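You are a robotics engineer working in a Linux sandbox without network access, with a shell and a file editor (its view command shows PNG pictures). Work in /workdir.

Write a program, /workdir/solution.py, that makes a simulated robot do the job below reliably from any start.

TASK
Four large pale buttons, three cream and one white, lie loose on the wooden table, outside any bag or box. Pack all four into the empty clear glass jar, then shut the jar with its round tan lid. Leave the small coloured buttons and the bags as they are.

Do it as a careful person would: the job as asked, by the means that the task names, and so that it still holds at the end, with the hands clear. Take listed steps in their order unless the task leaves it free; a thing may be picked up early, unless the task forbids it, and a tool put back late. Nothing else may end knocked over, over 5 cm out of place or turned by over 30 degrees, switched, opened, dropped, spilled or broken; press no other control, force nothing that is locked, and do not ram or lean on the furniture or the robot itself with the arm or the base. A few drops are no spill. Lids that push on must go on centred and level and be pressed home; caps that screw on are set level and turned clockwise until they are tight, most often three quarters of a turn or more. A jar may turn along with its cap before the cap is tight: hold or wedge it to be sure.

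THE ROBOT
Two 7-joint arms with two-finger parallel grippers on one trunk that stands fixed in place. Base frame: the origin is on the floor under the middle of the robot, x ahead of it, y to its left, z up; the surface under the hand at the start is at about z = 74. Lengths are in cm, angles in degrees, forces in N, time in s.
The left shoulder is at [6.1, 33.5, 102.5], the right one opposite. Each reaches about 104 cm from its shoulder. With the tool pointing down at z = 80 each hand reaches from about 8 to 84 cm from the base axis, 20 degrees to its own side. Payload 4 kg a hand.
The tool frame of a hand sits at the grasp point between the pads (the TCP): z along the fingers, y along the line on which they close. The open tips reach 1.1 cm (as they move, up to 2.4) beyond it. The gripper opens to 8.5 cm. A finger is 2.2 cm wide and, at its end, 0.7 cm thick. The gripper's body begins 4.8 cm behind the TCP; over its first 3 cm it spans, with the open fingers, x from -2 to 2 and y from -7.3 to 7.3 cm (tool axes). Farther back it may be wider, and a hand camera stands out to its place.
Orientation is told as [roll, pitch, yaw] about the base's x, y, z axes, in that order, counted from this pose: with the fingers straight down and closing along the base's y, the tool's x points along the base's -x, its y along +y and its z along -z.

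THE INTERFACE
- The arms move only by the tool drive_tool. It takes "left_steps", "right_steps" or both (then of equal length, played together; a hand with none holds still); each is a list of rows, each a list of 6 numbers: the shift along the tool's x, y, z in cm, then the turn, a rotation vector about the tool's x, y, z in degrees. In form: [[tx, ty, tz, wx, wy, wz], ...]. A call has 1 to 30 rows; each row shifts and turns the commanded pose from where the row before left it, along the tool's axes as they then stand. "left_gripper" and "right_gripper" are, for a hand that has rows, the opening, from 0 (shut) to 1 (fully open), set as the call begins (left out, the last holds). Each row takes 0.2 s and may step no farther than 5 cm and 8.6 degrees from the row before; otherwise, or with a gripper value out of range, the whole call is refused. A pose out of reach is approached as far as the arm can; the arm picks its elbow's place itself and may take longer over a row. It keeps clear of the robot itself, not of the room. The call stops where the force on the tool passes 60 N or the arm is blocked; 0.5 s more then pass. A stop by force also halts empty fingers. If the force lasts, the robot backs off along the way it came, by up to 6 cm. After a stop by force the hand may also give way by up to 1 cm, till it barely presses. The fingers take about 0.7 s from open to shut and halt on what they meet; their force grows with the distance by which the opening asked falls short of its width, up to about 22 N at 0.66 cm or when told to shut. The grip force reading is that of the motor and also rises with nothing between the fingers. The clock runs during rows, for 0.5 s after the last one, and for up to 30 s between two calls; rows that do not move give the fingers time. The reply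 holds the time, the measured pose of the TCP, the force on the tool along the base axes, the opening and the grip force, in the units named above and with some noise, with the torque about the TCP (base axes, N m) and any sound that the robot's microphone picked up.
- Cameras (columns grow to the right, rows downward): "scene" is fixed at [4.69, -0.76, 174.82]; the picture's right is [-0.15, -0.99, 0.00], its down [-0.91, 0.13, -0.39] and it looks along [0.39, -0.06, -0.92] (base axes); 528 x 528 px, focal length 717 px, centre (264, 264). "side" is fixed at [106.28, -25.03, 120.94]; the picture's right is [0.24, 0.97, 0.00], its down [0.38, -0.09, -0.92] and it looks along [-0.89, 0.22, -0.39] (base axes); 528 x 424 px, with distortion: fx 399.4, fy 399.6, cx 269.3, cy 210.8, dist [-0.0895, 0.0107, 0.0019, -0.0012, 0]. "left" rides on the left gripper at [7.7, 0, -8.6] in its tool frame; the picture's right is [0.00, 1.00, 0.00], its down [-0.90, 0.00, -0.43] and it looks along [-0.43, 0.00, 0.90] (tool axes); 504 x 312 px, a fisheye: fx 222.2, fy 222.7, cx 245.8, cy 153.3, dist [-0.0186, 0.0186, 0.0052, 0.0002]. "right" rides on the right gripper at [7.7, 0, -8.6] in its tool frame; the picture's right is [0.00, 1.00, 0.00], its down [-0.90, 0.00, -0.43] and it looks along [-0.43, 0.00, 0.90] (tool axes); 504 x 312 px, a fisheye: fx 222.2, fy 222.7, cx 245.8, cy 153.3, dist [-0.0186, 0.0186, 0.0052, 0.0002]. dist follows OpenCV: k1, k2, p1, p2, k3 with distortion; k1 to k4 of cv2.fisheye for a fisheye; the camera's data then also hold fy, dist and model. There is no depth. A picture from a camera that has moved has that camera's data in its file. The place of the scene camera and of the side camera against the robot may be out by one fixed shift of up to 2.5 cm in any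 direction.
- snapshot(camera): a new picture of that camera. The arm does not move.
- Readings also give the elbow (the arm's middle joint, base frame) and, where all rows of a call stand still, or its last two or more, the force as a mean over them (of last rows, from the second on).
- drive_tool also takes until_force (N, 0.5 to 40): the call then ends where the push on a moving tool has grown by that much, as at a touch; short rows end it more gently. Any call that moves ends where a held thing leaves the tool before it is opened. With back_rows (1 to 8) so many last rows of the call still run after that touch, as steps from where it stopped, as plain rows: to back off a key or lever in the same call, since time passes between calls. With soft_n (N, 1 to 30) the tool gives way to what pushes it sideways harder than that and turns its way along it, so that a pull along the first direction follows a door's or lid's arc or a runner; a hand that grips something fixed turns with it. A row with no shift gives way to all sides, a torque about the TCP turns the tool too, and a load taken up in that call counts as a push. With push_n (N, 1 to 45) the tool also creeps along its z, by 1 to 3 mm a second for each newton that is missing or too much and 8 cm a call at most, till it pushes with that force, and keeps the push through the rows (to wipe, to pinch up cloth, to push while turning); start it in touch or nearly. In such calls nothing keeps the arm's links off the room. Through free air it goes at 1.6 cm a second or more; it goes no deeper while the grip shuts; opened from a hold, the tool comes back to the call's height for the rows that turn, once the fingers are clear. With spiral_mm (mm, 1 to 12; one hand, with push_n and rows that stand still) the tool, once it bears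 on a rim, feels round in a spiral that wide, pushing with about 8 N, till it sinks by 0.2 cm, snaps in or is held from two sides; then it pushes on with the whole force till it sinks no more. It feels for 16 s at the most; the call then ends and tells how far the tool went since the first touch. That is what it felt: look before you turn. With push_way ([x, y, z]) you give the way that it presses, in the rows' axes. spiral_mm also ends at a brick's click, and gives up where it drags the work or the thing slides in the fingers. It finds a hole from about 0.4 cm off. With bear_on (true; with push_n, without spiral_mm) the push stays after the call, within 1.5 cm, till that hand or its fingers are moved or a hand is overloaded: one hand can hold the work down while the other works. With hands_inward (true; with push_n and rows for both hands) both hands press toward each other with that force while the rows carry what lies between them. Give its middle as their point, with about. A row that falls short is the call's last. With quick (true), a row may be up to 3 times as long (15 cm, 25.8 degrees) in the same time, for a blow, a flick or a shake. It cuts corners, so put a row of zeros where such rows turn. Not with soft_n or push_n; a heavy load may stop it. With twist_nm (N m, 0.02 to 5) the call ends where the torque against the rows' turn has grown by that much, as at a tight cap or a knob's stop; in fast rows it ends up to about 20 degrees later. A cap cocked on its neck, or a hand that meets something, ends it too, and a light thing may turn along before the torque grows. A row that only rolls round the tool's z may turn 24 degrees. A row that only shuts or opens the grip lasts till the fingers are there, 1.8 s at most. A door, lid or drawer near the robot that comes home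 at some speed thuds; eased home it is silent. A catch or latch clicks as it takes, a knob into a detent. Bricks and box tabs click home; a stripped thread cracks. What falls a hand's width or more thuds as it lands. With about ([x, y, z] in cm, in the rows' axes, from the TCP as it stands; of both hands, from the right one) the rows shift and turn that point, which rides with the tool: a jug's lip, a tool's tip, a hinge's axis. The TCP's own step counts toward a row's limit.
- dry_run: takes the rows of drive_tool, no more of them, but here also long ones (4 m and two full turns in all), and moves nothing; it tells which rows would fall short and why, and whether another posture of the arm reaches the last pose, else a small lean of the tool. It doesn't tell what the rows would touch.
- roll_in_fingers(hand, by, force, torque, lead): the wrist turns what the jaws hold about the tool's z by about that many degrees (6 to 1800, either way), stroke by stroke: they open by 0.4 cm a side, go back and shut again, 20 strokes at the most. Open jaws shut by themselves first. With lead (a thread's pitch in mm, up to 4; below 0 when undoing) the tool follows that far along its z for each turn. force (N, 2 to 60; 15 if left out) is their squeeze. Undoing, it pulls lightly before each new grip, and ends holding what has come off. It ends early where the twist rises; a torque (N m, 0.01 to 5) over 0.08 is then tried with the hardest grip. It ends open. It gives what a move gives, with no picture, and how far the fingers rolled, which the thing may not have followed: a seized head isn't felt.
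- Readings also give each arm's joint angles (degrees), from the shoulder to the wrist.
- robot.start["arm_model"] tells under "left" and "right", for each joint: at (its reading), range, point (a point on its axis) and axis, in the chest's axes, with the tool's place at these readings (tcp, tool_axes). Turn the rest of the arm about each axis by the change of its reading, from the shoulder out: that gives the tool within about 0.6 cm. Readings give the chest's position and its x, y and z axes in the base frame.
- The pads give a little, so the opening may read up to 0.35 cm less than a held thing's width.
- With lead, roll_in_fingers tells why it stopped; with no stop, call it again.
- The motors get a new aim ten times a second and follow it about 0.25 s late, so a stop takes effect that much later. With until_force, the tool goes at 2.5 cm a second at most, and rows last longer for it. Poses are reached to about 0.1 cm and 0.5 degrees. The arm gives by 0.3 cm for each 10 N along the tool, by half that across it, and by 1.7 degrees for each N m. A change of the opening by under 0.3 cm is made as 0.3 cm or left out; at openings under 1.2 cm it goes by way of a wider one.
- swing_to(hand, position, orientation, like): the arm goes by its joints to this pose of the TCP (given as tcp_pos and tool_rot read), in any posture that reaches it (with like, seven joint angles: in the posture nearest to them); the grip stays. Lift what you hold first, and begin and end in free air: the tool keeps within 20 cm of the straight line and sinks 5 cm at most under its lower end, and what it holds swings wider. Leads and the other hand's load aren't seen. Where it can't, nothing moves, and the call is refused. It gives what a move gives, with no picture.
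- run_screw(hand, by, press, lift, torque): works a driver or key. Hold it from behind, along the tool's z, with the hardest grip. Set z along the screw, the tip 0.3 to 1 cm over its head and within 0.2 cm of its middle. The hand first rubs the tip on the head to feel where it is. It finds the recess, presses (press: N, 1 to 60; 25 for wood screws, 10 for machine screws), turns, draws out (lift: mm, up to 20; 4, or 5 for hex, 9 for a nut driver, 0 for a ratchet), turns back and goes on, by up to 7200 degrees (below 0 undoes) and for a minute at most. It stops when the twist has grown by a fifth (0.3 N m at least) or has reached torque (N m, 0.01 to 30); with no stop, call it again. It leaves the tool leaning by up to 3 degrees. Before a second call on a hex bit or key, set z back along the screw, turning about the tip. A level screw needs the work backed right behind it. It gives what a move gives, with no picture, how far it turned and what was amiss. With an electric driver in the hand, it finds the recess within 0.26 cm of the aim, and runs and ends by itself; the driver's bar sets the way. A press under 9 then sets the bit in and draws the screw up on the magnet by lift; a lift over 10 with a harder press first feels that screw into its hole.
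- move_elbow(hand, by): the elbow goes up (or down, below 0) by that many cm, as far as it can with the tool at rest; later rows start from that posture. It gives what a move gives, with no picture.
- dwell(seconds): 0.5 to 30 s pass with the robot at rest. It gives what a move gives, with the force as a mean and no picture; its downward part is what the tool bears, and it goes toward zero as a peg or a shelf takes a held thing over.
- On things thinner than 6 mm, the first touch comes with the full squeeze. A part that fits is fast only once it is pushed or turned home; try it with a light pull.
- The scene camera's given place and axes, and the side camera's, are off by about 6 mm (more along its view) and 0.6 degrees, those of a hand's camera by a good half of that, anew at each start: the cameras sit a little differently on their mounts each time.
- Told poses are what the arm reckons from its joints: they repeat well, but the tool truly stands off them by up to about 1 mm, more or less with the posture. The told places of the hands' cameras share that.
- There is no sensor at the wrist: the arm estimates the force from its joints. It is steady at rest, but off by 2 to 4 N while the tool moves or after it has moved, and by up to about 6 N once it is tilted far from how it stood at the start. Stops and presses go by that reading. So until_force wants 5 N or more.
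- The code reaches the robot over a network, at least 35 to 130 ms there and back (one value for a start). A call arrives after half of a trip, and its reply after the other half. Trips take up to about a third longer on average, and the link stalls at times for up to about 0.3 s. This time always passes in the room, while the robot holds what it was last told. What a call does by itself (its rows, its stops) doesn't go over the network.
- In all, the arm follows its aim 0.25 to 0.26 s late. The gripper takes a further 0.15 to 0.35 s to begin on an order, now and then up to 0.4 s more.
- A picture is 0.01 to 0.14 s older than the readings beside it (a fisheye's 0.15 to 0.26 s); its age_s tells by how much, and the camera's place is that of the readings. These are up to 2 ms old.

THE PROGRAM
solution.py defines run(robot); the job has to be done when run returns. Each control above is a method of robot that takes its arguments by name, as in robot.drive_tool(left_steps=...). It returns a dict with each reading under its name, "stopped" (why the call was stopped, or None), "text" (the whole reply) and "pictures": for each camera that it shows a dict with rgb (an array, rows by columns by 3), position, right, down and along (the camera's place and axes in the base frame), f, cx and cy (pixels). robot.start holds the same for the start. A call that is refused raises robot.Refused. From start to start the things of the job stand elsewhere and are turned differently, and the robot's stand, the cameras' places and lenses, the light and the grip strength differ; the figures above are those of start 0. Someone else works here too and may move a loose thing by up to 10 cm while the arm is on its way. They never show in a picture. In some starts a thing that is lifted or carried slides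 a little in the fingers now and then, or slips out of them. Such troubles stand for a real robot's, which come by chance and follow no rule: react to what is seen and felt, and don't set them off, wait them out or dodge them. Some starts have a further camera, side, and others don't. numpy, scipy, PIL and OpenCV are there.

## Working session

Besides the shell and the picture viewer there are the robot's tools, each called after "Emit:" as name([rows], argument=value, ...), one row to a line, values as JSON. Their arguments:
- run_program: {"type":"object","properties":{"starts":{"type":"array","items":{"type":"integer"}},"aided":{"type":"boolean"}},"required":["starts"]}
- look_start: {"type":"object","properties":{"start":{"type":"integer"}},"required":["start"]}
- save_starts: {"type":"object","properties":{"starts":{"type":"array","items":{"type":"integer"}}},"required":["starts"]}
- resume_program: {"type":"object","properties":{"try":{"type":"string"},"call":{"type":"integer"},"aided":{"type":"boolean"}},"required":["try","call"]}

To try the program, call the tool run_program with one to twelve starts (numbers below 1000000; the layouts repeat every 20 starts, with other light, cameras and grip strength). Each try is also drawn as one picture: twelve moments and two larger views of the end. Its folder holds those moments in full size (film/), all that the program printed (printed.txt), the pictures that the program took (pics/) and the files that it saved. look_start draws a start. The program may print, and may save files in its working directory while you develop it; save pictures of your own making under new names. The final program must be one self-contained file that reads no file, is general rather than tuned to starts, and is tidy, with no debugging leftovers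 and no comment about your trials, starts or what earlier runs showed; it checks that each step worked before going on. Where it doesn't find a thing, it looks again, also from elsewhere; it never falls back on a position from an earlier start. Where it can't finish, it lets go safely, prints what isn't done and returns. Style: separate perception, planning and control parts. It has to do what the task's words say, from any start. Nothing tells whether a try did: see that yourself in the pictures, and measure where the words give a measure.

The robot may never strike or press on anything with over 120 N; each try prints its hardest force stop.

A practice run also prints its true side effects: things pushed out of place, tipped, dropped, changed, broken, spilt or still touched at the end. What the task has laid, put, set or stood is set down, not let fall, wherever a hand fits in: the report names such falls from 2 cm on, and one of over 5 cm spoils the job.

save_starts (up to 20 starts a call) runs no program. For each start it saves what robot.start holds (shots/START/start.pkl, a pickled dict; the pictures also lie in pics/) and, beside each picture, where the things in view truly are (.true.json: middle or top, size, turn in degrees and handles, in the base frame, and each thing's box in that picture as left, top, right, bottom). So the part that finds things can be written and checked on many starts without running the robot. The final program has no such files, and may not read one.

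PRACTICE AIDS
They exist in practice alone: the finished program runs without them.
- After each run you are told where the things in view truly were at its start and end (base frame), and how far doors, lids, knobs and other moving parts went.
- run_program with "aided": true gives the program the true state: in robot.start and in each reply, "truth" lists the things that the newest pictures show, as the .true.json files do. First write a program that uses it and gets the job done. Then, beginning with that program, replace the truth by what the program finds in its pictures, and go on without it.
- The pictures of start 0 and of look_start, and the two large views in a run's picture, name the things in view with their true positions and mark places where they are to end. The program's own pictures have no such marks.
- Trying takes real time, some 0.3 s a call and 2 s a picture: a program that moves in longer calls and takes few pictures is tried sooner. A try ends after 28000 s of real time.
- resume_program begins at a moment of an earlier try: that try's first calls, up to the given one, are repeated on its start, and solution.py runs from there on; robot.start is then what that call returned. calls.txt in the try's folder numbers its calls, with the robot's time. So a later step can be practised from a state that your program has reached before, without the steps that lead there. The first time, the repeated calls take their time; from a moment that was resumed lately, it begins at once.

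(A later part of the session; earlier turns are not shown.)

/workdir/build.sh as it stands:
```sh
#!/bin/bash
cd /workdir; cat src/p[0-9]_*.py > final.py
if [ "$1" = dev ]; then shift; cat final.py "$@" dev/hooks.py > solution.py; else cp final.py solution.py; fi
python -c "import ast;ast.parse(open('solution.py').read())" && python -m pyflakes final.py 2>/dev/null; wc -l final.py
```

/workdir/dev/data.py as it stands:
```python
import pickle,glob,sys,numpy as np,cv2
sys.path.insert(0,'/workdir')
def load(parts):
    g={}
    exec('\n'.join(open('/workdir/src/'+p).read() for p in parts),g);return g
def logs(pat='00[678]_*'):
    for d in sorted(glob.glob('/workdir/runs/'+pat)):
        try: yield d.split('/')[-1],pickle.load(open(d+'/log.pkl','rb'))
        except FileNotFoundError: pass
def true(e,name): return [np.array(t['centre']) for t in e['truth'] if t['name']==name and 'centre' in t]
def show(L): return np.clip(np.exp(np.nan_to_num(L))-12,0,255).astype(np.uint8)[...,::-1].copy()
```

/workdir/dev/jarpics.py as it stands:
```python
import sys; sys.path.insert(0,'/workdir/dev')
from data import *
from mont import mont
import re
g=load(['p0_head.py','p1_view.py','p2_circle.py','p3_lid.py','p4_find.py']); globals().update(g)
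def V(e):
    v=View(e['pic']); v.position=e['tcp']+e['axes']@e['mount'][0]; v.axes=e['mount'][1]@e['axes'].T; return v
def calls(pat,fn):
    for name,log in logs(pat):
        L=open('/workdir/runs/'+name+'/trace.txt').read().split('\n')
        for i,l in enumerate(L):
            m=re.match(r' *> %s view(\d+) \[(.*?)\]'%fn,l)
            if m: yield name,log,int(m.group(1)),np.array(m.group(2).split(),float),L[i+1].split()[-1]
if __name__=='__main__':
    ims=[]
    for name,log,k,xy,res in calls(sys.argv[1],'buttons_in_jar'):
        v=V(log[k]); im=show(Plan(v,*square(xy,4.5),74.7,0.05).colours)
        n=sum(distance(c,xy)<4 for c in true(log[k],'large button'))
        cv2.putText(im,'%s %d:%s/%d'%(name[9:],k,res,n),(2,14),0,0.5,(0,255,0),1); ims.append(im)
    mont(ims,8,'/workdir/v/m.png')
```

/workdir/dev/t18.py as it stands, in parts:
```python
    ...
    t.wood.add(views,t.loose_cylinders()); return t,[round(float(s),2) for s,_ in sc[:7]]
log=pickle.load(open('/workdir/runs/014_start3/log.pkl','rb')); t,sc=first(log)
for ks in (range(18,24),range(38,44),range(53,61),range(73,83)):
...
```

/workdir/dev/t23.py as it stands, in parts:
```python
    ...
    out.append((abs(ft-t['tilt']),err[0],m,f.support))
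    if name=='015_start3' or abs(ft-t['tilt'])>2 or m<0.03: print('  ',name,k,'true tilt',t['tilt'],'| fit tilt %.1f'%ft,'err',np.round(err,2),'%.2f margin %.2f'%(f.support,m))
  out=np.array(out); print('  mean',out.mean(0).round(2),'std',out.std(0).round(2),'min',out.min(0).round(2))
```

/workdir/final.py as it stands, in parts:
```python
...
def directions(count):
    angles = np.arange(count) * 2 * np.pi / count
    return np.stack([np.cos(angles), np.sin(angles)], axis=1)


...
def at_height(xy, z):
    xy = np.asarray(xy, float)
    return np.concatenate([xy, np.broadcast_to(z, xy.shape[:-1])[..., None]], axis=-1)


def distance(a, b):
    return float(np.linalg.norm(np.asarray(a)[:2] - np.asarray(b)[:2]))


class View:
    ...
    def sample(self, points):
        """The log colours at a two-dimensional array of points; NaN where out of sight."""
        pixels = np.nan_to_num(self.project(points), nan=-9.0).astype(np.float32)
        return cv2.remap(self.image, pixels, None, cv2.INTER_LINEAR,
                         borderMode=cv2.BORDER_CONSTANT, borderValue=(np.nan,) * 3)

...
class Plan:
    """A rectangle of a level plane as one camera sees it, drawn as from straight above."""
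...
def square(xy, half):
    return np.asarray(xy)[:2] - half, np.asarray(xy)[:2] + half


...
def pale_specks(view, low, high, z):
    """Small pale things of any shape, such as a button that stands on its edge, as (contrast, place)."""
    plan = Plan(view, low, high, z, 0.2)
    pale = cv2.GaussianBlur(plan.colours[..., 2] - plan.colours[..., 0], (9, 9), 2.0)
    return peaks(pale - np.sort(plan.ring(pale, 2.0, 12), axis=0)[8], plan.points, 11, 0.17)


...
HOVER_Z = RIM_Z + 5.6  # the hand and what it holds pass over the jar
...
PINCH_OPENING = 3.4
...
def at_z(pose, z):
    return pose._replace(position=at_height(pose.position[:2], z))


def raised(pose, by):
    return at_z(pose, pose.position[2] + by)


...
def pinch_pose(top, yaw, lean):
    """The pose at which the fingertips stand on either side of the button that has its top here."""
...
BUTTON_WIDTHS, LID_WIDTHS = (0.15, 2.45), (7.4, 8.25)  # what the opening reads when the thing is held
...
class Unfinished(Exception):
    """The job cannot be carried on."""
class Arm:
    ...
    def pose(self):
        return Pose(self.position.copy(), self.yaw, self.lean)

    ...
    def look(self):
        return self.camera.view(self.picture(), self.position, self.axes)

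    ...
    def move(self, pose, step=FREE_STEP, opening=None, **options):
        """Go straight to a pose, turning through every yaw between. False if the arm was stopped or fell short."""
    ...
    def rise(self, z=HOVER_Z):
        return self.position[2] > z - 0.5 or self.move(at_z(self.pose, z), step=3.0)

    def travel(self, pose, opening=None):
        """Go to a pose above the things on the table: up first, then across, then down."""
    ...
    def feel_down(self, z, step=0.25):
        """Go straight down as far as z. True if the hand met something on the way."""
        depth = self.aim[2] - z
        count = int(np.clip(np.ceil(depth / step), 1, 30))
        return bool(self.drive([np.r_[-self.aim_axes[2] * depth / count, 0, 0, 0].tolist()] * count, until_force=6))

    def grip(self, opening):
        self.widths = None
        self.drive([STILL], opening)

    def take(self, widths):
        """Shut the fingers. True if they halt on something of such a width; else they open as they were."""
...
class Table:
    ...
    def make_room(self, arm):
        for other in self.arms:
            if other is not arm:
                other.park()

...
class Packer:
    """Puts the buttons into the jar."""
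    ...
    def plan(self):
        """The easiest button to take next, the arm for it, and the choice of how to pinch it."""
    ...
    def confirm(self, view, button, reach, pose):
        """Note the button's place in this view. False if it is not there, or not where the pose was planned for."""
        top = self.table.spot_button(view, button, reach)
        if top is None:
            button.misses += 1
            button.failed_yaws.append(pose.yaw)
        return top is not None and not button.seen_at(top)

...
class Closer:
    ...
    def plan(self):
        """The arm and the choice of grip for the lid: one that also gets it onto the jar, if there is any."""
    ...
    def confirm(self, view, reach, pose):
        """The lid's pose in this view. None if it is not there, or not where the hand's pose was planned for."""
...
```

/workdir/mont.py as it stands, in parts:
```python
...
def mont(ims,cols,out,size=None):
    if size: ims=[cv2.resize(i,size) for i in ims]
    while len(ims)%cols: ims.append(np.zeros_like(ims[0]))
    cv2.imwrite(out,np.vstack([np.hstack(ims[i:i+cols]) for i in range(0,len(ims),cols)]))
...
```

```bash
cd /workdir && cat > dev/t26.py <<'E'
import sys; sys.path.insert(0,'/workdir/dev')
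from jarpics import *
def stats(v,xy,z):
    p=Plan(v,*square(xy,1.6),z,0.1); h=p.colours[...,0]-p.colours[...,2]
    ring=v.sample(at_height(xy+2.4*directions(24),z)[None])[0]; bg=np.nanmedian(ring[:,0]-ring[:,2])
    low=np.nanpercentile(h,4)
    return bg,low,np.nansum(h<(bg+low)/2)*0.01
ims=[]
for pat,xy in (('008_start10',(57.7,-32.0)),('014_start3',(43.9,-5.0)),('015_start3',(43.9,-5.0)),('018_start21',(58,-39)),('018_start21',(64,-10))):
    name,log=next(logs(pat)); xy=np.array(xy)
    for k,e in enumerate(log):
        if 'mount' not in e or e['tcp'] is None: continue
        on=[t for t in e['truth'] if t['name']=='large button' and distance(t['centre'],xy)<1 and 60<t['tilt']<120]
        if not on and pat!='018_start21': continue
        v=V(e); sp=[(c,p) for c,p in pale_specks(v,*square(xy,5),75.0) if distance(p,xy)<1.5]
        if sp:
            print(name,k,'dist %.0f'%np.linalg.norm(v.position-at_height(xy,75)),'c %.2f'%sp[0][0],'bg %.2f low %.2f area %.1f'%stats(v,sp[0][1],75.0))
            im=show(Plan(v,*square(xy,3),75,0.04).colours); cv2.putText(im,'%s %d'%(name[9:],k),(2,14),0,0.5,(0,255,0),1); ims.append(im)
        elif on: print(name,k,'dist %.0f'%np.linalg.norm(v.position-at_height(xy,75)),'none')
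mont(ims,10,'/workdir/v/m.png')
E
python dev/t26.py 2>&1 | grep -v Warn
```

```text
014_start3 11 dist 50 none
014_start3 12 dist 44 none
014_start3 13 dist 28 c 0.42 bg 0.95 low 0.29 area 1.5
014_start3 14 dist 31 c 0.25 bg 0.79 low 0.38 area 1.6
014_start3 15 dist 23 none
014_start3 16 dist 32 c 0.24 bg 0.79 low 0.38 area 1.3
014_start3 17 dist 22 none
014_start3 18 dist 48 c 0.43 bg 1.02 low 0.45 area 1.7
014_start3 19 dist 43 c 0.45 bg 1.02 low 0.34 area 1.6
014_start3 20 dist 43 c 0.32 bg 0.94 low 0.11 area 2.0
014_start3 21 dist 52 c 0.20 bg 0.72 low 0.41 area 1.8
014_start3 22 dist 47 c 0.36 bg 0.90 low 0.41 area 1.7
014_start3 23 dist 47 c 0.32 bg 0.97 low 0.41 area 1.7
014_start3 24 dist 45 none
014_start3 25 dist 21 none
014_start3 26 dist 30 c 0.44 bg 0.89 low 0.31 area 1.9
014_start3 27 dist 26 c 0.39 bg 0.88 low 0.37 area 2.4
014_start3 28 dist 30 c 0.39 bg 0.91 low 0.36 area 1.9
014_start3 29 dist 29 c 0.40 bg 1.00 low 0.30 area 1.2
014_start3 30 dist 17 c 0.42 bg 0.97 low 0.11 area 1.2
014_start3 31 dist 29 c 0.42 bg 1.00 low 0.29 area 1.3
014_start3 32 dist 17 c 0.42 bg 1.01 low 0.15 area 1.2
014_start3 33 dist 29 c 0.45 bg 1.01 low 0.29 area 1.4
014_start3 34 dist 29 c 0.42 bg 1.01 low 0.27 area 1.3
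014_start3 35 dist 17 c 0.41 bg 1.02 low 0.14 area 1.2
014_start3 36 dist 29 c 0.42 bg 1.01 low 0.27 area 1.3
014_start3 37 dist 17 c 0.41 bg 1.00 low 0.15 area 1.2
014_start3 38 dist 52 c 0.21 bg 0.71 low 0.40 area 1.7
014_start3 39 dist 47 c 0.41 bg 0.91 low 0.37 area 1.9
014_start3 40 dist 47 c 0.36 bg 0.97 low 0.36 area 1.6
014_start3 41 dist 48 c 0.44 bg 1.03 low 0.42 area 1.9
014_start3 42 dist 43 c 0.43 bg 0.98 low 0.30 area 1.5
014_start3 43 dist 43 c 0.34 bg 0.94 low 0.07 area 2.0
014_start3 44 dist 28 c 0.38 bg 1.02 low 0.29 area 1.2
014_start3 45 dist 16 c 0.38 bg 1.04 low 0.19 area 1.1
014_start3 46 dist 28 c 0.40 bg 1.03 low 0.29 area 1.3
014_start3 47 dist 16 c 0.39 bg 1.04 low 0.20 area 1.1
014_start3 48 dist 28 c 0.43 bg 1.01 low 0.34 area 1.2
014_start3 49 dist 28 c 0.42 bg 1.02 low 0.26 area 1.3
014_start3 50 dist 16 c 0.38 bg 1.03 low 0.23 area 1.1
014_start3 51 dist 28 c 0.40 bg 1.02 low 0.30 area 1.2
014_start3 52 dist 16 c 0.40 bg 1.03 low 0.20 area 1.2
014_start3 53 dist 50 none
014_start3 54 dist 49 none
014_start3 55 dist 54 none
014_start3 56 dist 46 c 0.74 bg 0.99 low 0.11 area 2.5
014_start3 57 dist 56 none
014_start3 58 dist 56 none
014_start3 59 dist 59 none
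014_start3 60 dist 49 none
014_start3 61 dist 29 c 0.42 bg 0.99 low 0.25 area 1.3
014_start3 62 dist 17 c 0.41 bg 1.01 low 0.17 area 1.2
014_start3 63 dist 29 c 0.41 bg 1.01 low 0.28 area 1.3
014_start3 64 dist 17 c 0.39 bg 1.02 low 0.16 area 1.2
014_start3 65 dist 30 c 0.47 bg 1.00 low 0.32 area 1.5
014_start3 66 dist 30 c 0.46 bg 0.99 low 0.27 area 1.4
014_start3 67 dist 20 c 0.42 bg 0.98 low 0.27 area 1.3
014_start3 68 dist 27 c 0.44 bg 1.00 low 0.30 area 1.4
014_start3 69 dist 30 c 0.31 bg 0.89 low 0.39 area 1.4
014_start3 70 dist 27 c 0.41 bg 1.01 low 0.33 area 1.3
014_start3 71 dist 28 c 0.40 bg 1.02 low 0.29 area 1.2
014_start3 72 dist 16 c 0.38 bg 1.04 low 0.21 area 1.1
014_start3 73 dist 45 c 0.45 bg 0.98 low 0.40 area 1.8
014_start3 74 dist 42 c 0.39 bg 0.96 low 0.36 area 1.4
014_start3 75 dist 47 c 0.72 bg 1.01 low 0.12 area 2.5
014_start3 76 dist 54 c 0.81 bg 1.03 low 0.15 area 4.1
014_start3 77 dist 47 c 0.74 bg 1.00 low 0.08 area 2.2
014_start3 78 dist 46 none
014_start3 79 dist 43 c 0.38 bg 0.95 low 0.39 area 1.6
014_start3 80 dist 49 c 0.70 bg 1.01 low 0.11 area 2.3
014_start3 81 dist 60 c 0.40 bg 1.03 low 0.48 area 2.2
014_start3 82 dist 53 c 0.43 bg 0.96 low 0.40 area 2.1
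014_start3 83 dist 28 c 0.46 bg 0.98 low 0.29 area 1.4
014_start3 84 dist 29 c 0.42 bg 1.01 low 0.26 area 1.3
014_start3 85 dist 17 c 0.40 bg 1.02 low 0.16 area 1.2
014_start3 86 dist 29 c 0.42 bg 1.01 low 0.28 area 1.2
014_start3 87 dist 17 c 0.40 bg 1.02 low 0.16 area 1.2
014_start3 88 dist 30 c 0.44 bg 0.99 low 0.33 area 1.5
014_start3 89 dist 30 c 0.45 bg 1.00 low 0.29 area 1.4
014_start3 90 dist 30 c 0.43 bg 1.01 low 0.33 area 1.4
014_start3 91 dist 21 c 0.45 bg 1.00 low 0.26 area 1.5
014_start3 92 dist 31 c 0.52 bg 1.01 low 0.18 area 1.6
014_start3 93 dist 29 c 0.43 bg 1.01 low 0.24 area 1.3
014_start3 94 dist 17 c 0.39 bg 1.02 low 0.17 area 1.2
014_start3 95 dist 31 c 0.44 bg 1.02 low 0.27 area 1.5
014_start3 96 dist 29 c 0.43 bg 1.01 low 0.27 area 1.4
014_start3 97 dist 17 c 0.40 bg 1.01 low 0.17 area 1.2
014_start3 98 dist 52 none
014_start3 99 dist 47 c 0.35 bg 0.91 low 0.42 area 1.6
014_start3 100 dist 47 c 0.32 bg 0.97 low 0.40 area 1.6
014_start3 101 dist 48 c 0.38 bg 1.03 low 0.49 area 1.7
014_start3 102 dist 43 c 0.42 bg 1.02 low 0.38 area 1.5
014_start3 103 dist 43 c 0.34 bg 0.94 low 0.08 area 2.0
014_start3 104 dist 28 c 0.40 bg 1.02 low 0.29 area 1.2
014_start3 105 dist 16 c 0.38 bg 1.04 low 0.20 area 1.1
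014_start3 106 dist 28 c 0.40 bg 1.03 low 0.27 area 1.2
014_start3 107 dist 16 c 0.39 bg 1.03 low 0.22 area 1.1
014_start3 108 dist 29 c 0.45 bg 1.02 low 0.32 area 1.5
014_start3 109 dist 29 c 0.42 bg 1.02 low 0.36 area 1.3
014_start3 110 dist 28 c 0.41 bg 1.03 low 0.28 area 1.2
014_start3 111 dist 16 c 0.40 bg 1.04 low 0.19 area 1.1
014_start3 112 dist 28 c 0.41 bg 1.03 low 0.27 area 1.2
014_start3 113 dist 16 c 0.40 bg 1.04 low 0.19 area 1.1
015_start3 0 dist 52 c 0.20 bg 0.71 low 0.42 area 1.6
015_start3 1 dist 47 c 0.37 bg 0.91 low 0.39 area 1.7
015_start3 2 dist 47 c 0.39 bg 0.98 low 0.39 area 1.6
015_start3 3 dist 48 c 0.41 bg 1.03 low 0.45 area 1.7
015_start3 4 dist 43 c 0.46 bg 1.01 low 0.33 area 1.6
015_start3 5 dist 43 c 0.25 bg 0.95 low 0.12 area 2.0
015_start3 6 dist 30 c 0.38 bg 0.89 low 0.35 area 1.5
015_start3 7 dist 45 none
015_start3 8 dist 21 none
015_start3 9 dist 30 c 0.38 bg 0.82 low 0.27 area 1.5
015_start3 10 dist 26 c 0.39 bg 0.89 low 0.37 area 2.6
015_start3 11 dist 30 c 0.39 bg 0.89 low 0.34 area 1.7
015_start3 12 dist 29 c 0.83 bg 0.99 low 0.05 area 2.5
015_start3 13 dist 18 c 0.92 bg 1.03 low 0.02 area 4.0
015_start3 14 dist 29 none
015_start3 15 dist 22 c 0.44 bg 0.95 low 0.26 area 1.5
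015_start3 16 dist 29 none
015_start3 17 dist 26 c 0.40 bg 0.99 low 0.30 area 1.2
015_start3 18 dist 29 c 0.44 bg 1.01 low 0.31 area 1.4
015_start3 19 dist 19 c 0.46 bg 1.01 low 0.26 area 1.5
015_start3 20 dist 48 c 0.46 bg 1.02 low 0.40 area 1.9
015_start3 21 dist 43 c 0.44 bg 1.02 low 0.36 area 1.5
015_start3 22 dist 43 c 0.35 bg 0.96 low 0.13 area 2.0
015_start3 23 dist 52 c 0.18 bg 0.70 low 0.42 area 1.7
015_start3 24 dist 47 c 0.35 bg 0.93 low 0.41 area 1.9
015_start3 25 dist 47 c 0.35 bg 0.98 low 0.38 area 1.7
015_start3 26 dist 28 c 0.46 bg 0.98 low 0.26 area 1.4
015_start3 27 dist 16 c 0.36 bg 0.95 low 0.33 area 1.4
018_start21 2 dist 68 c 0.19 bg 0.66 low 0.42 area 4.1
018_start21 4 dist 52 c 0.17 bg 0.56 low 0.32 area 3.1
018_start21 5 dist 49 c 0.26 bg 0.65 low 0.32 area 3.4
018_start21 17 dist 42 c 0.25 bg 0.68 low 0.36 area 3.2
018_start21 19 dist 42 c 0.24 bg 0.73 low 0.44 area 3.1
018_start21 30 dist 53 c 0.17 bg 0.58 low 0.36 area 3.1
018_start21 31 dist 50 c 0.27 bg 0.71 low 0.36 area 3.3
018_start21 34 dist 68 c 0.18 bg 0.67 low 0.43 area 4.2
018_start21 39 dist 49 c 0.24 bg 0.71 low 0.39 area 3.1
018_start21 40 dist 43 c 0.28 bg 0.71 low 0.35 area 3.1
018_start21 41 dist 45 c 0.27 bg 0.74 low 0.38 area 3.1
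018_start21 42 dist 52 c 0.25 bg 0.78 low 0.46 area 3.4
018_start21 43 dist 28 c 0.28 bg 0.73 low 0.35 area 2.8
018_start21 44 dist 16 c 0.21 bg 0.73 low 0.43 area 2.5
018_start21 45 dist 28 c 0.29 bg 0.71 low 0.34 area 2.8
018_start21 46 dist 16 c 0.25 bg 0.82 low 0.48 area 2.4
018_start21 47 dist 28 c 0.26 bg 0.61 low 0.26 area 3.0
018_start21 48 dist 16 c 0.25 bg 0.85 low 0.46 area 2.5
018_start21 49 dist 28 c 0.28 bg 0.72 low 0.34 area 2.9
018_start21 50 dist 28 c 0.26 bg 0.75 low 0.39 area 2.8
018_start21 51 dist 16 c 0.27 bg 0.75 low 0.40 area 2.1
018_start21 52 dist 28 c 0.29 bg 0.69 low 0.31 area 2.8
018_start21 53 dist 16 c 0.27 bg 0.79 low 0.37 area 2.6
018_start21 54 dist 28 c 0.28 bg 0.74 low 0.38 area 2.8
018_start21 55 dist 16 c 0.26 bg 0.84 low 0.48 area 2.2
018_start21 57 dist 57 c 0.21 bg 0.70 low 0.43 area 3.6
018_start21 58 dist 56 c 0.25 bg 0.79 low 0.46 area 3.5
018_start21 59 dist 45 c 0.28 bg 0.73 low 0.39 area 3.1
018_start21 66 dist 43 c 0.27 bg 0.79 low 0.42 area 3.3
018_start21 67 dist 35 c 0.24 bg 0.76 low 0.44 area 3.3
018_start21 71 dist 53 c 0.17 bg 0.52 low 0.29 area 3.2
018_start21 72 dist 50 c 0.26 bg 0.66 low 0.32 area 3.6
018_start21 75 dist 68 c 0.22 bg 0.65 low 0.38 area 3.9
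018_start21 76 dist 52 c 0.19 bg 0.54 low 0.30 area 3.0
018_start21 5 dist 43 c 0.21 bg 1.09 low 0.76 area 2.4
018_start21 17 dist 30 c 0.18 bg 1.13 low 0.86 area 2.9
018_start21 19 dist 30 c 0.17 bg 1.14 low 0.86 area 2.9
018_start21 30 dist 50 c 0.18 bg 1.15 low 0.87 area 2.9
018_start21 31 dist 44 c 0.20 bg 1.12 low 0.81 area 2.2
018_start21 42 dist 42 c 0.19 bg 1.06 low 0.78 area 2.2
018_start21 49 dist 39 c 0.21 bg 1.12 low 0.81 area 2.4
018_start21 50 dist 40 c 0.20 bg 1.12 low 0.82 area 2.2
018_start21 57 dist 46 c 0.17 bg 1.12 low 0.84 area 3.1
018_start21 58 dist 43 c 0.19 bg 1.06 low 0.78 area 2.0
018_start21 63 dist 44 c 0.19 bg 1.00 low 0.69 area 2.1
018_start21 64 dist 57 c 0.20 bg 1.00 low 0.70 area 2.1
018_start21 66 dist 28 c 0.20 bg 1.09 low 0.79 area 2.0
018_start21 68 dist 28 c 0.19 bg 1.08 low 0.79 area 2.3
018_start21 71 dist 50 c 0.17 bg 1.17 low 0.88 area 3.4
018_start21 72 dist 44 c 0.20 bg 1.09 low 0.77 area 2.8
018_start21 76 dist 52 c 0.20 bg 1.06 low 0.77 area 2.3
```

View /workdir/v/m.png

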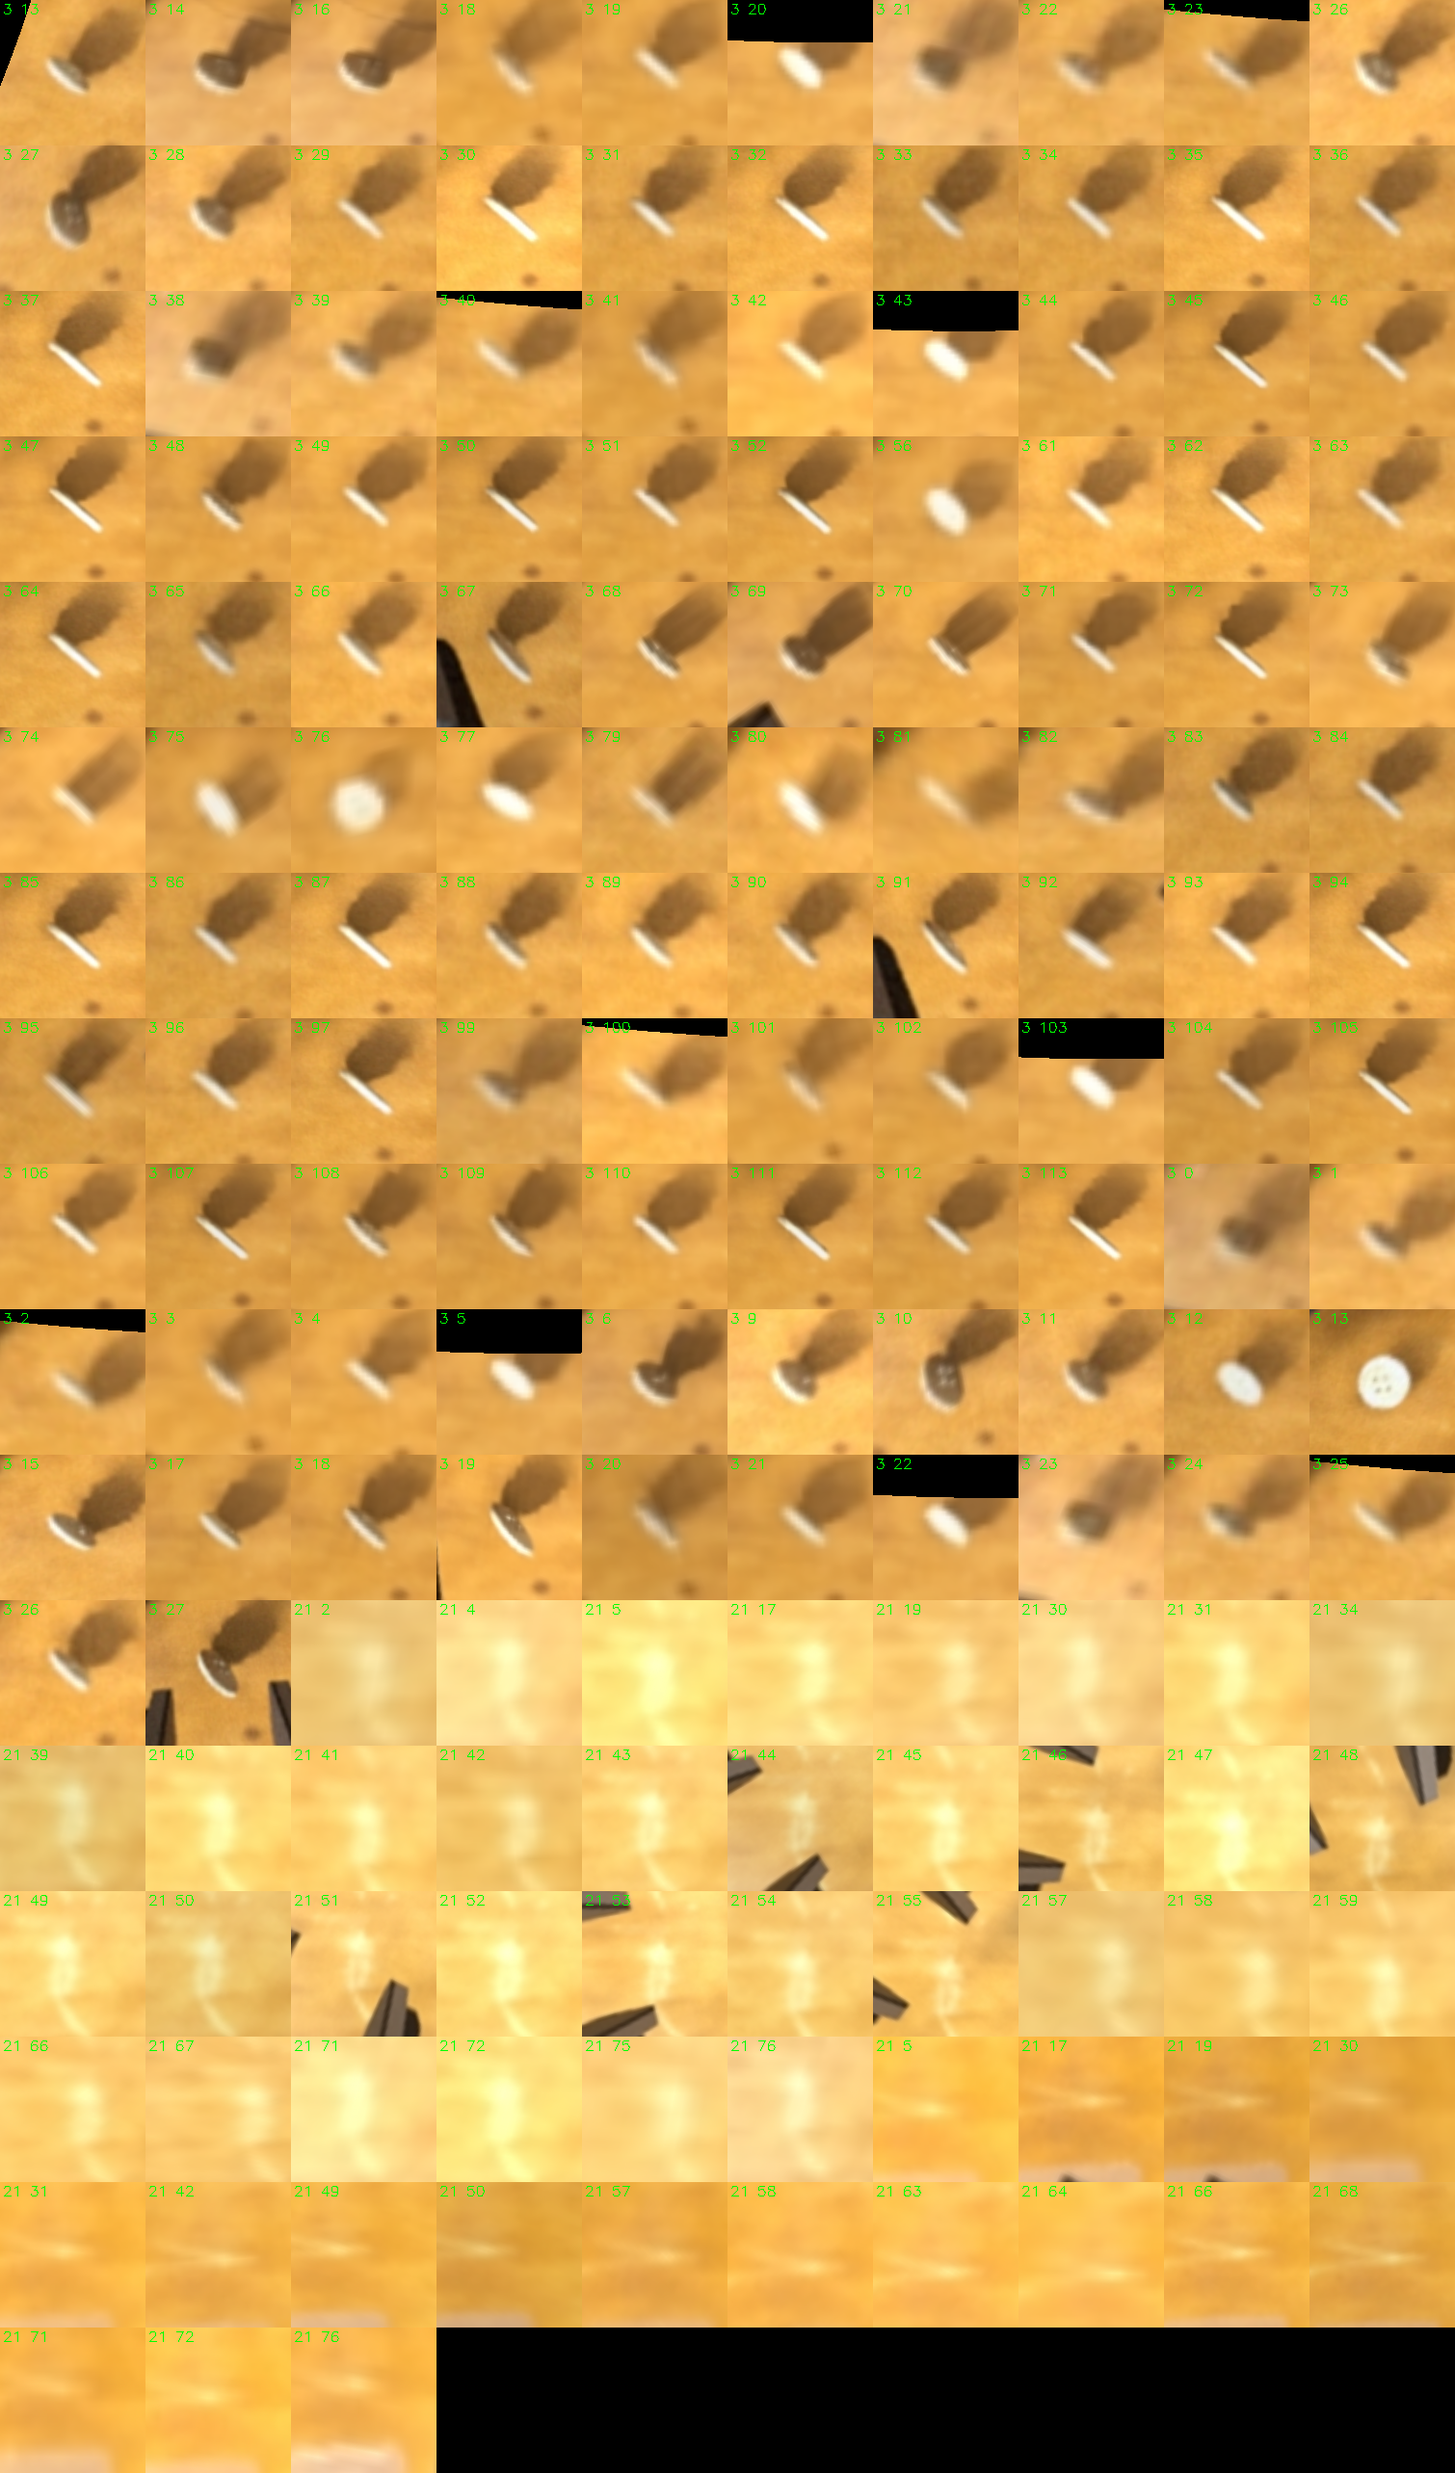

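```bash
cd /workdir && cat > dev/clear.py <<'E'

# ---- development only: try pinch clearances
def _scen(self):
    table = self.table
    for c in (0.1, 0.15, 0.2, 0.25, 0.3, 0.35, 0.2, 0.25):
        button, arm, (cost, pose) = self.plan()
        table.make_room(arm); arm.travel(at_z(pose, HOVER_Z), PINCH_OPENING)
        self.confirm(arm.look(), button, 13.0, pose)
        arm.move(raised(pinch_pose(button.top, pose.yaw, pose.lean), 3.0), step=0.6)
        self.confirm(arm.look(), button, 1.5, pose)
        p = pinch_pose(button.top, pose.yaw, pose.lean)
        arm.move(raised(p, 1.2), step=0.6); arm.feel_down(p.position[2] - 1)
        z0 = arm.position[2]
        arm.move(raised(arm.pose, c)); z1 = arm.position[2]
        ok = arm.take(BUTTON_WIDTHS); z2 = arm.position[2]; o1 = arm.opening
        arm.move(raised(arm.pose, 1.0), step=0.5)
        r = arm.robot.snapshot(camera=arm.side)
        t = [(t['centre'], t.get('tilt')) for t in r['truth'] if t['name'] == 'large button' and distance(t['centre'], arm.position) < 3]
        print(c, 'lean', pose.lean, 'z %.2f %.2f %.2f -> %.2f' % (z0, z1, z2, arm.position[2]), ok, o1, arm.opening, t)
        arm.move(raised(arm.pose, -0.9), step=0.3)
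        arm.grip(PINCH_OPENING); arm.rise()
    raise Unfinished('test')
Packer.run = _scen
E
./build.sh dev dev/clear.py
```

```text
1376 final.py
```

Emit:
run_program(starts=[22], aided=true)

```text
start 22: the program ran to its end; ended at 193 s after 128 calls; force stops 0; side effects: none; picture: runs/019_start22/film.png
truly, at the start (base frame, cm): large button middle [54.8, -10.1, 74.2], turned 104.0 degrees; glass storage jar middle [48.7, 1.6, 80.6], turned -143.0 degrees; large button middle [24.7, 2.3, 74.2], turned 98.0 degrees; large button middle [21.6, 8.7, 74.2], turned -118.0 degrees; large button middle [25.4, 25.9, 74.2], turned -105.0 degrees; bag of safety pins middle [60.6, 10.5, 74.7], turned 90.0 degrees; bag of white labels middle [62.9, 11.2, 75.1], turned 90.0 degrees; bag of olive buttons middle [68.2, 17.1, 74.7], turned 90.0 degrees; lid middle [40.0, -23.0, 75.0], turned 90.0 degrees; bag of slate buttons middle [69.2, 13.7, 75.0], turned 90.0 degrees; bag of brass rings middle [69.3, 8.7, 74.8], turned 90.0 degrees; bag of black cord ends middle [66.5, 2.1, 74.7], turned 90.0 degrees
truly, at the end (base frame, cm): large button middle [54.8, -10.1, 74.2], turned 104.0 degrees; glass storage jar middle [48.7, 1.6, 80.6], turned -143.0 degrees; large button middle [25.2, 1.0, 74.2], turned 93.0 degrees; large button middle [21.6, 8.7, 74.2], turned -118.0 degrees; large button middle [25.4, 25.9, 74.2], turned -105.0 degrees; sack of offcuts middle [66.0, 52.8, 85.4], turned 90.0 degrees; large button middle [31.0, 71.3, 75.3], turned 136.0 degrees; large button middle [31.6, 70.6, 74.6], turned 163.0 degrees; large button middle [31.3, 71.1, 75.0], turned 123.0 degrees; button middle [33.1, 72.0, 74.9], turned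 93.0 degrees; large button middle [28.6, 70.5, 75.0], turned 143.0 degrees; large button middle [28.5, 70.4, 74.6], turned 130.0 degrees; large button middle [31.4, 73.9, 75.3], turned 134.0 degrees; large button middle [31.3, 73.6, 74.6], turned 163.0 degrees; button middle [33.1, 74.6, 74.6], turned 163.0 degrees; lid middle [40.0, -23.0, 75.0], turned 90.0 degrees
0.1 lean 0 z 76.33 76.43 76.44 -> 77.43 True 2.09 2.09 [([24.7, 2.3, 75.2], 0)]
0.15 lean 0 z 76.31 76.42 76.43 -> 77.51 True 2.09 2.09 [([24.7, 2.3, 75.3], 0)]
0.2 lean 0 z 76.31 76.57 76.49 -> 77.46 True 2.09 2.09 [([24.8, 2.3, 75.2], 0)]
0.25 lean 0 z 76.35 76.58 76.78 -> 77.66 False 3.49 3.49 [([24.8, 2.3, 74.2], 0)]
0.3 lean 0 z 76.39 76.60 76.77 -> 77.65 False 3.38 3.38 [([24.9, 2.0, 74.2], 0)]
0.35 lean 0 z 76.32 76.63 76.68 -> 77.68 False 3.38 3.38 [([25.1, 1.1, 74.2], 0)]
0.2 lean 0 z 76.32 76.53 76.56 -> 77.55 True 2.09 2.09 [([25.1, 1.0, 75.2], 0)]
0.25 lean 0 z 76.33 76.53 76.56 -> 77.51 True 2.09 2.09 [([25.2, 0.9, 75.2], 1)]
Not done: test.
```

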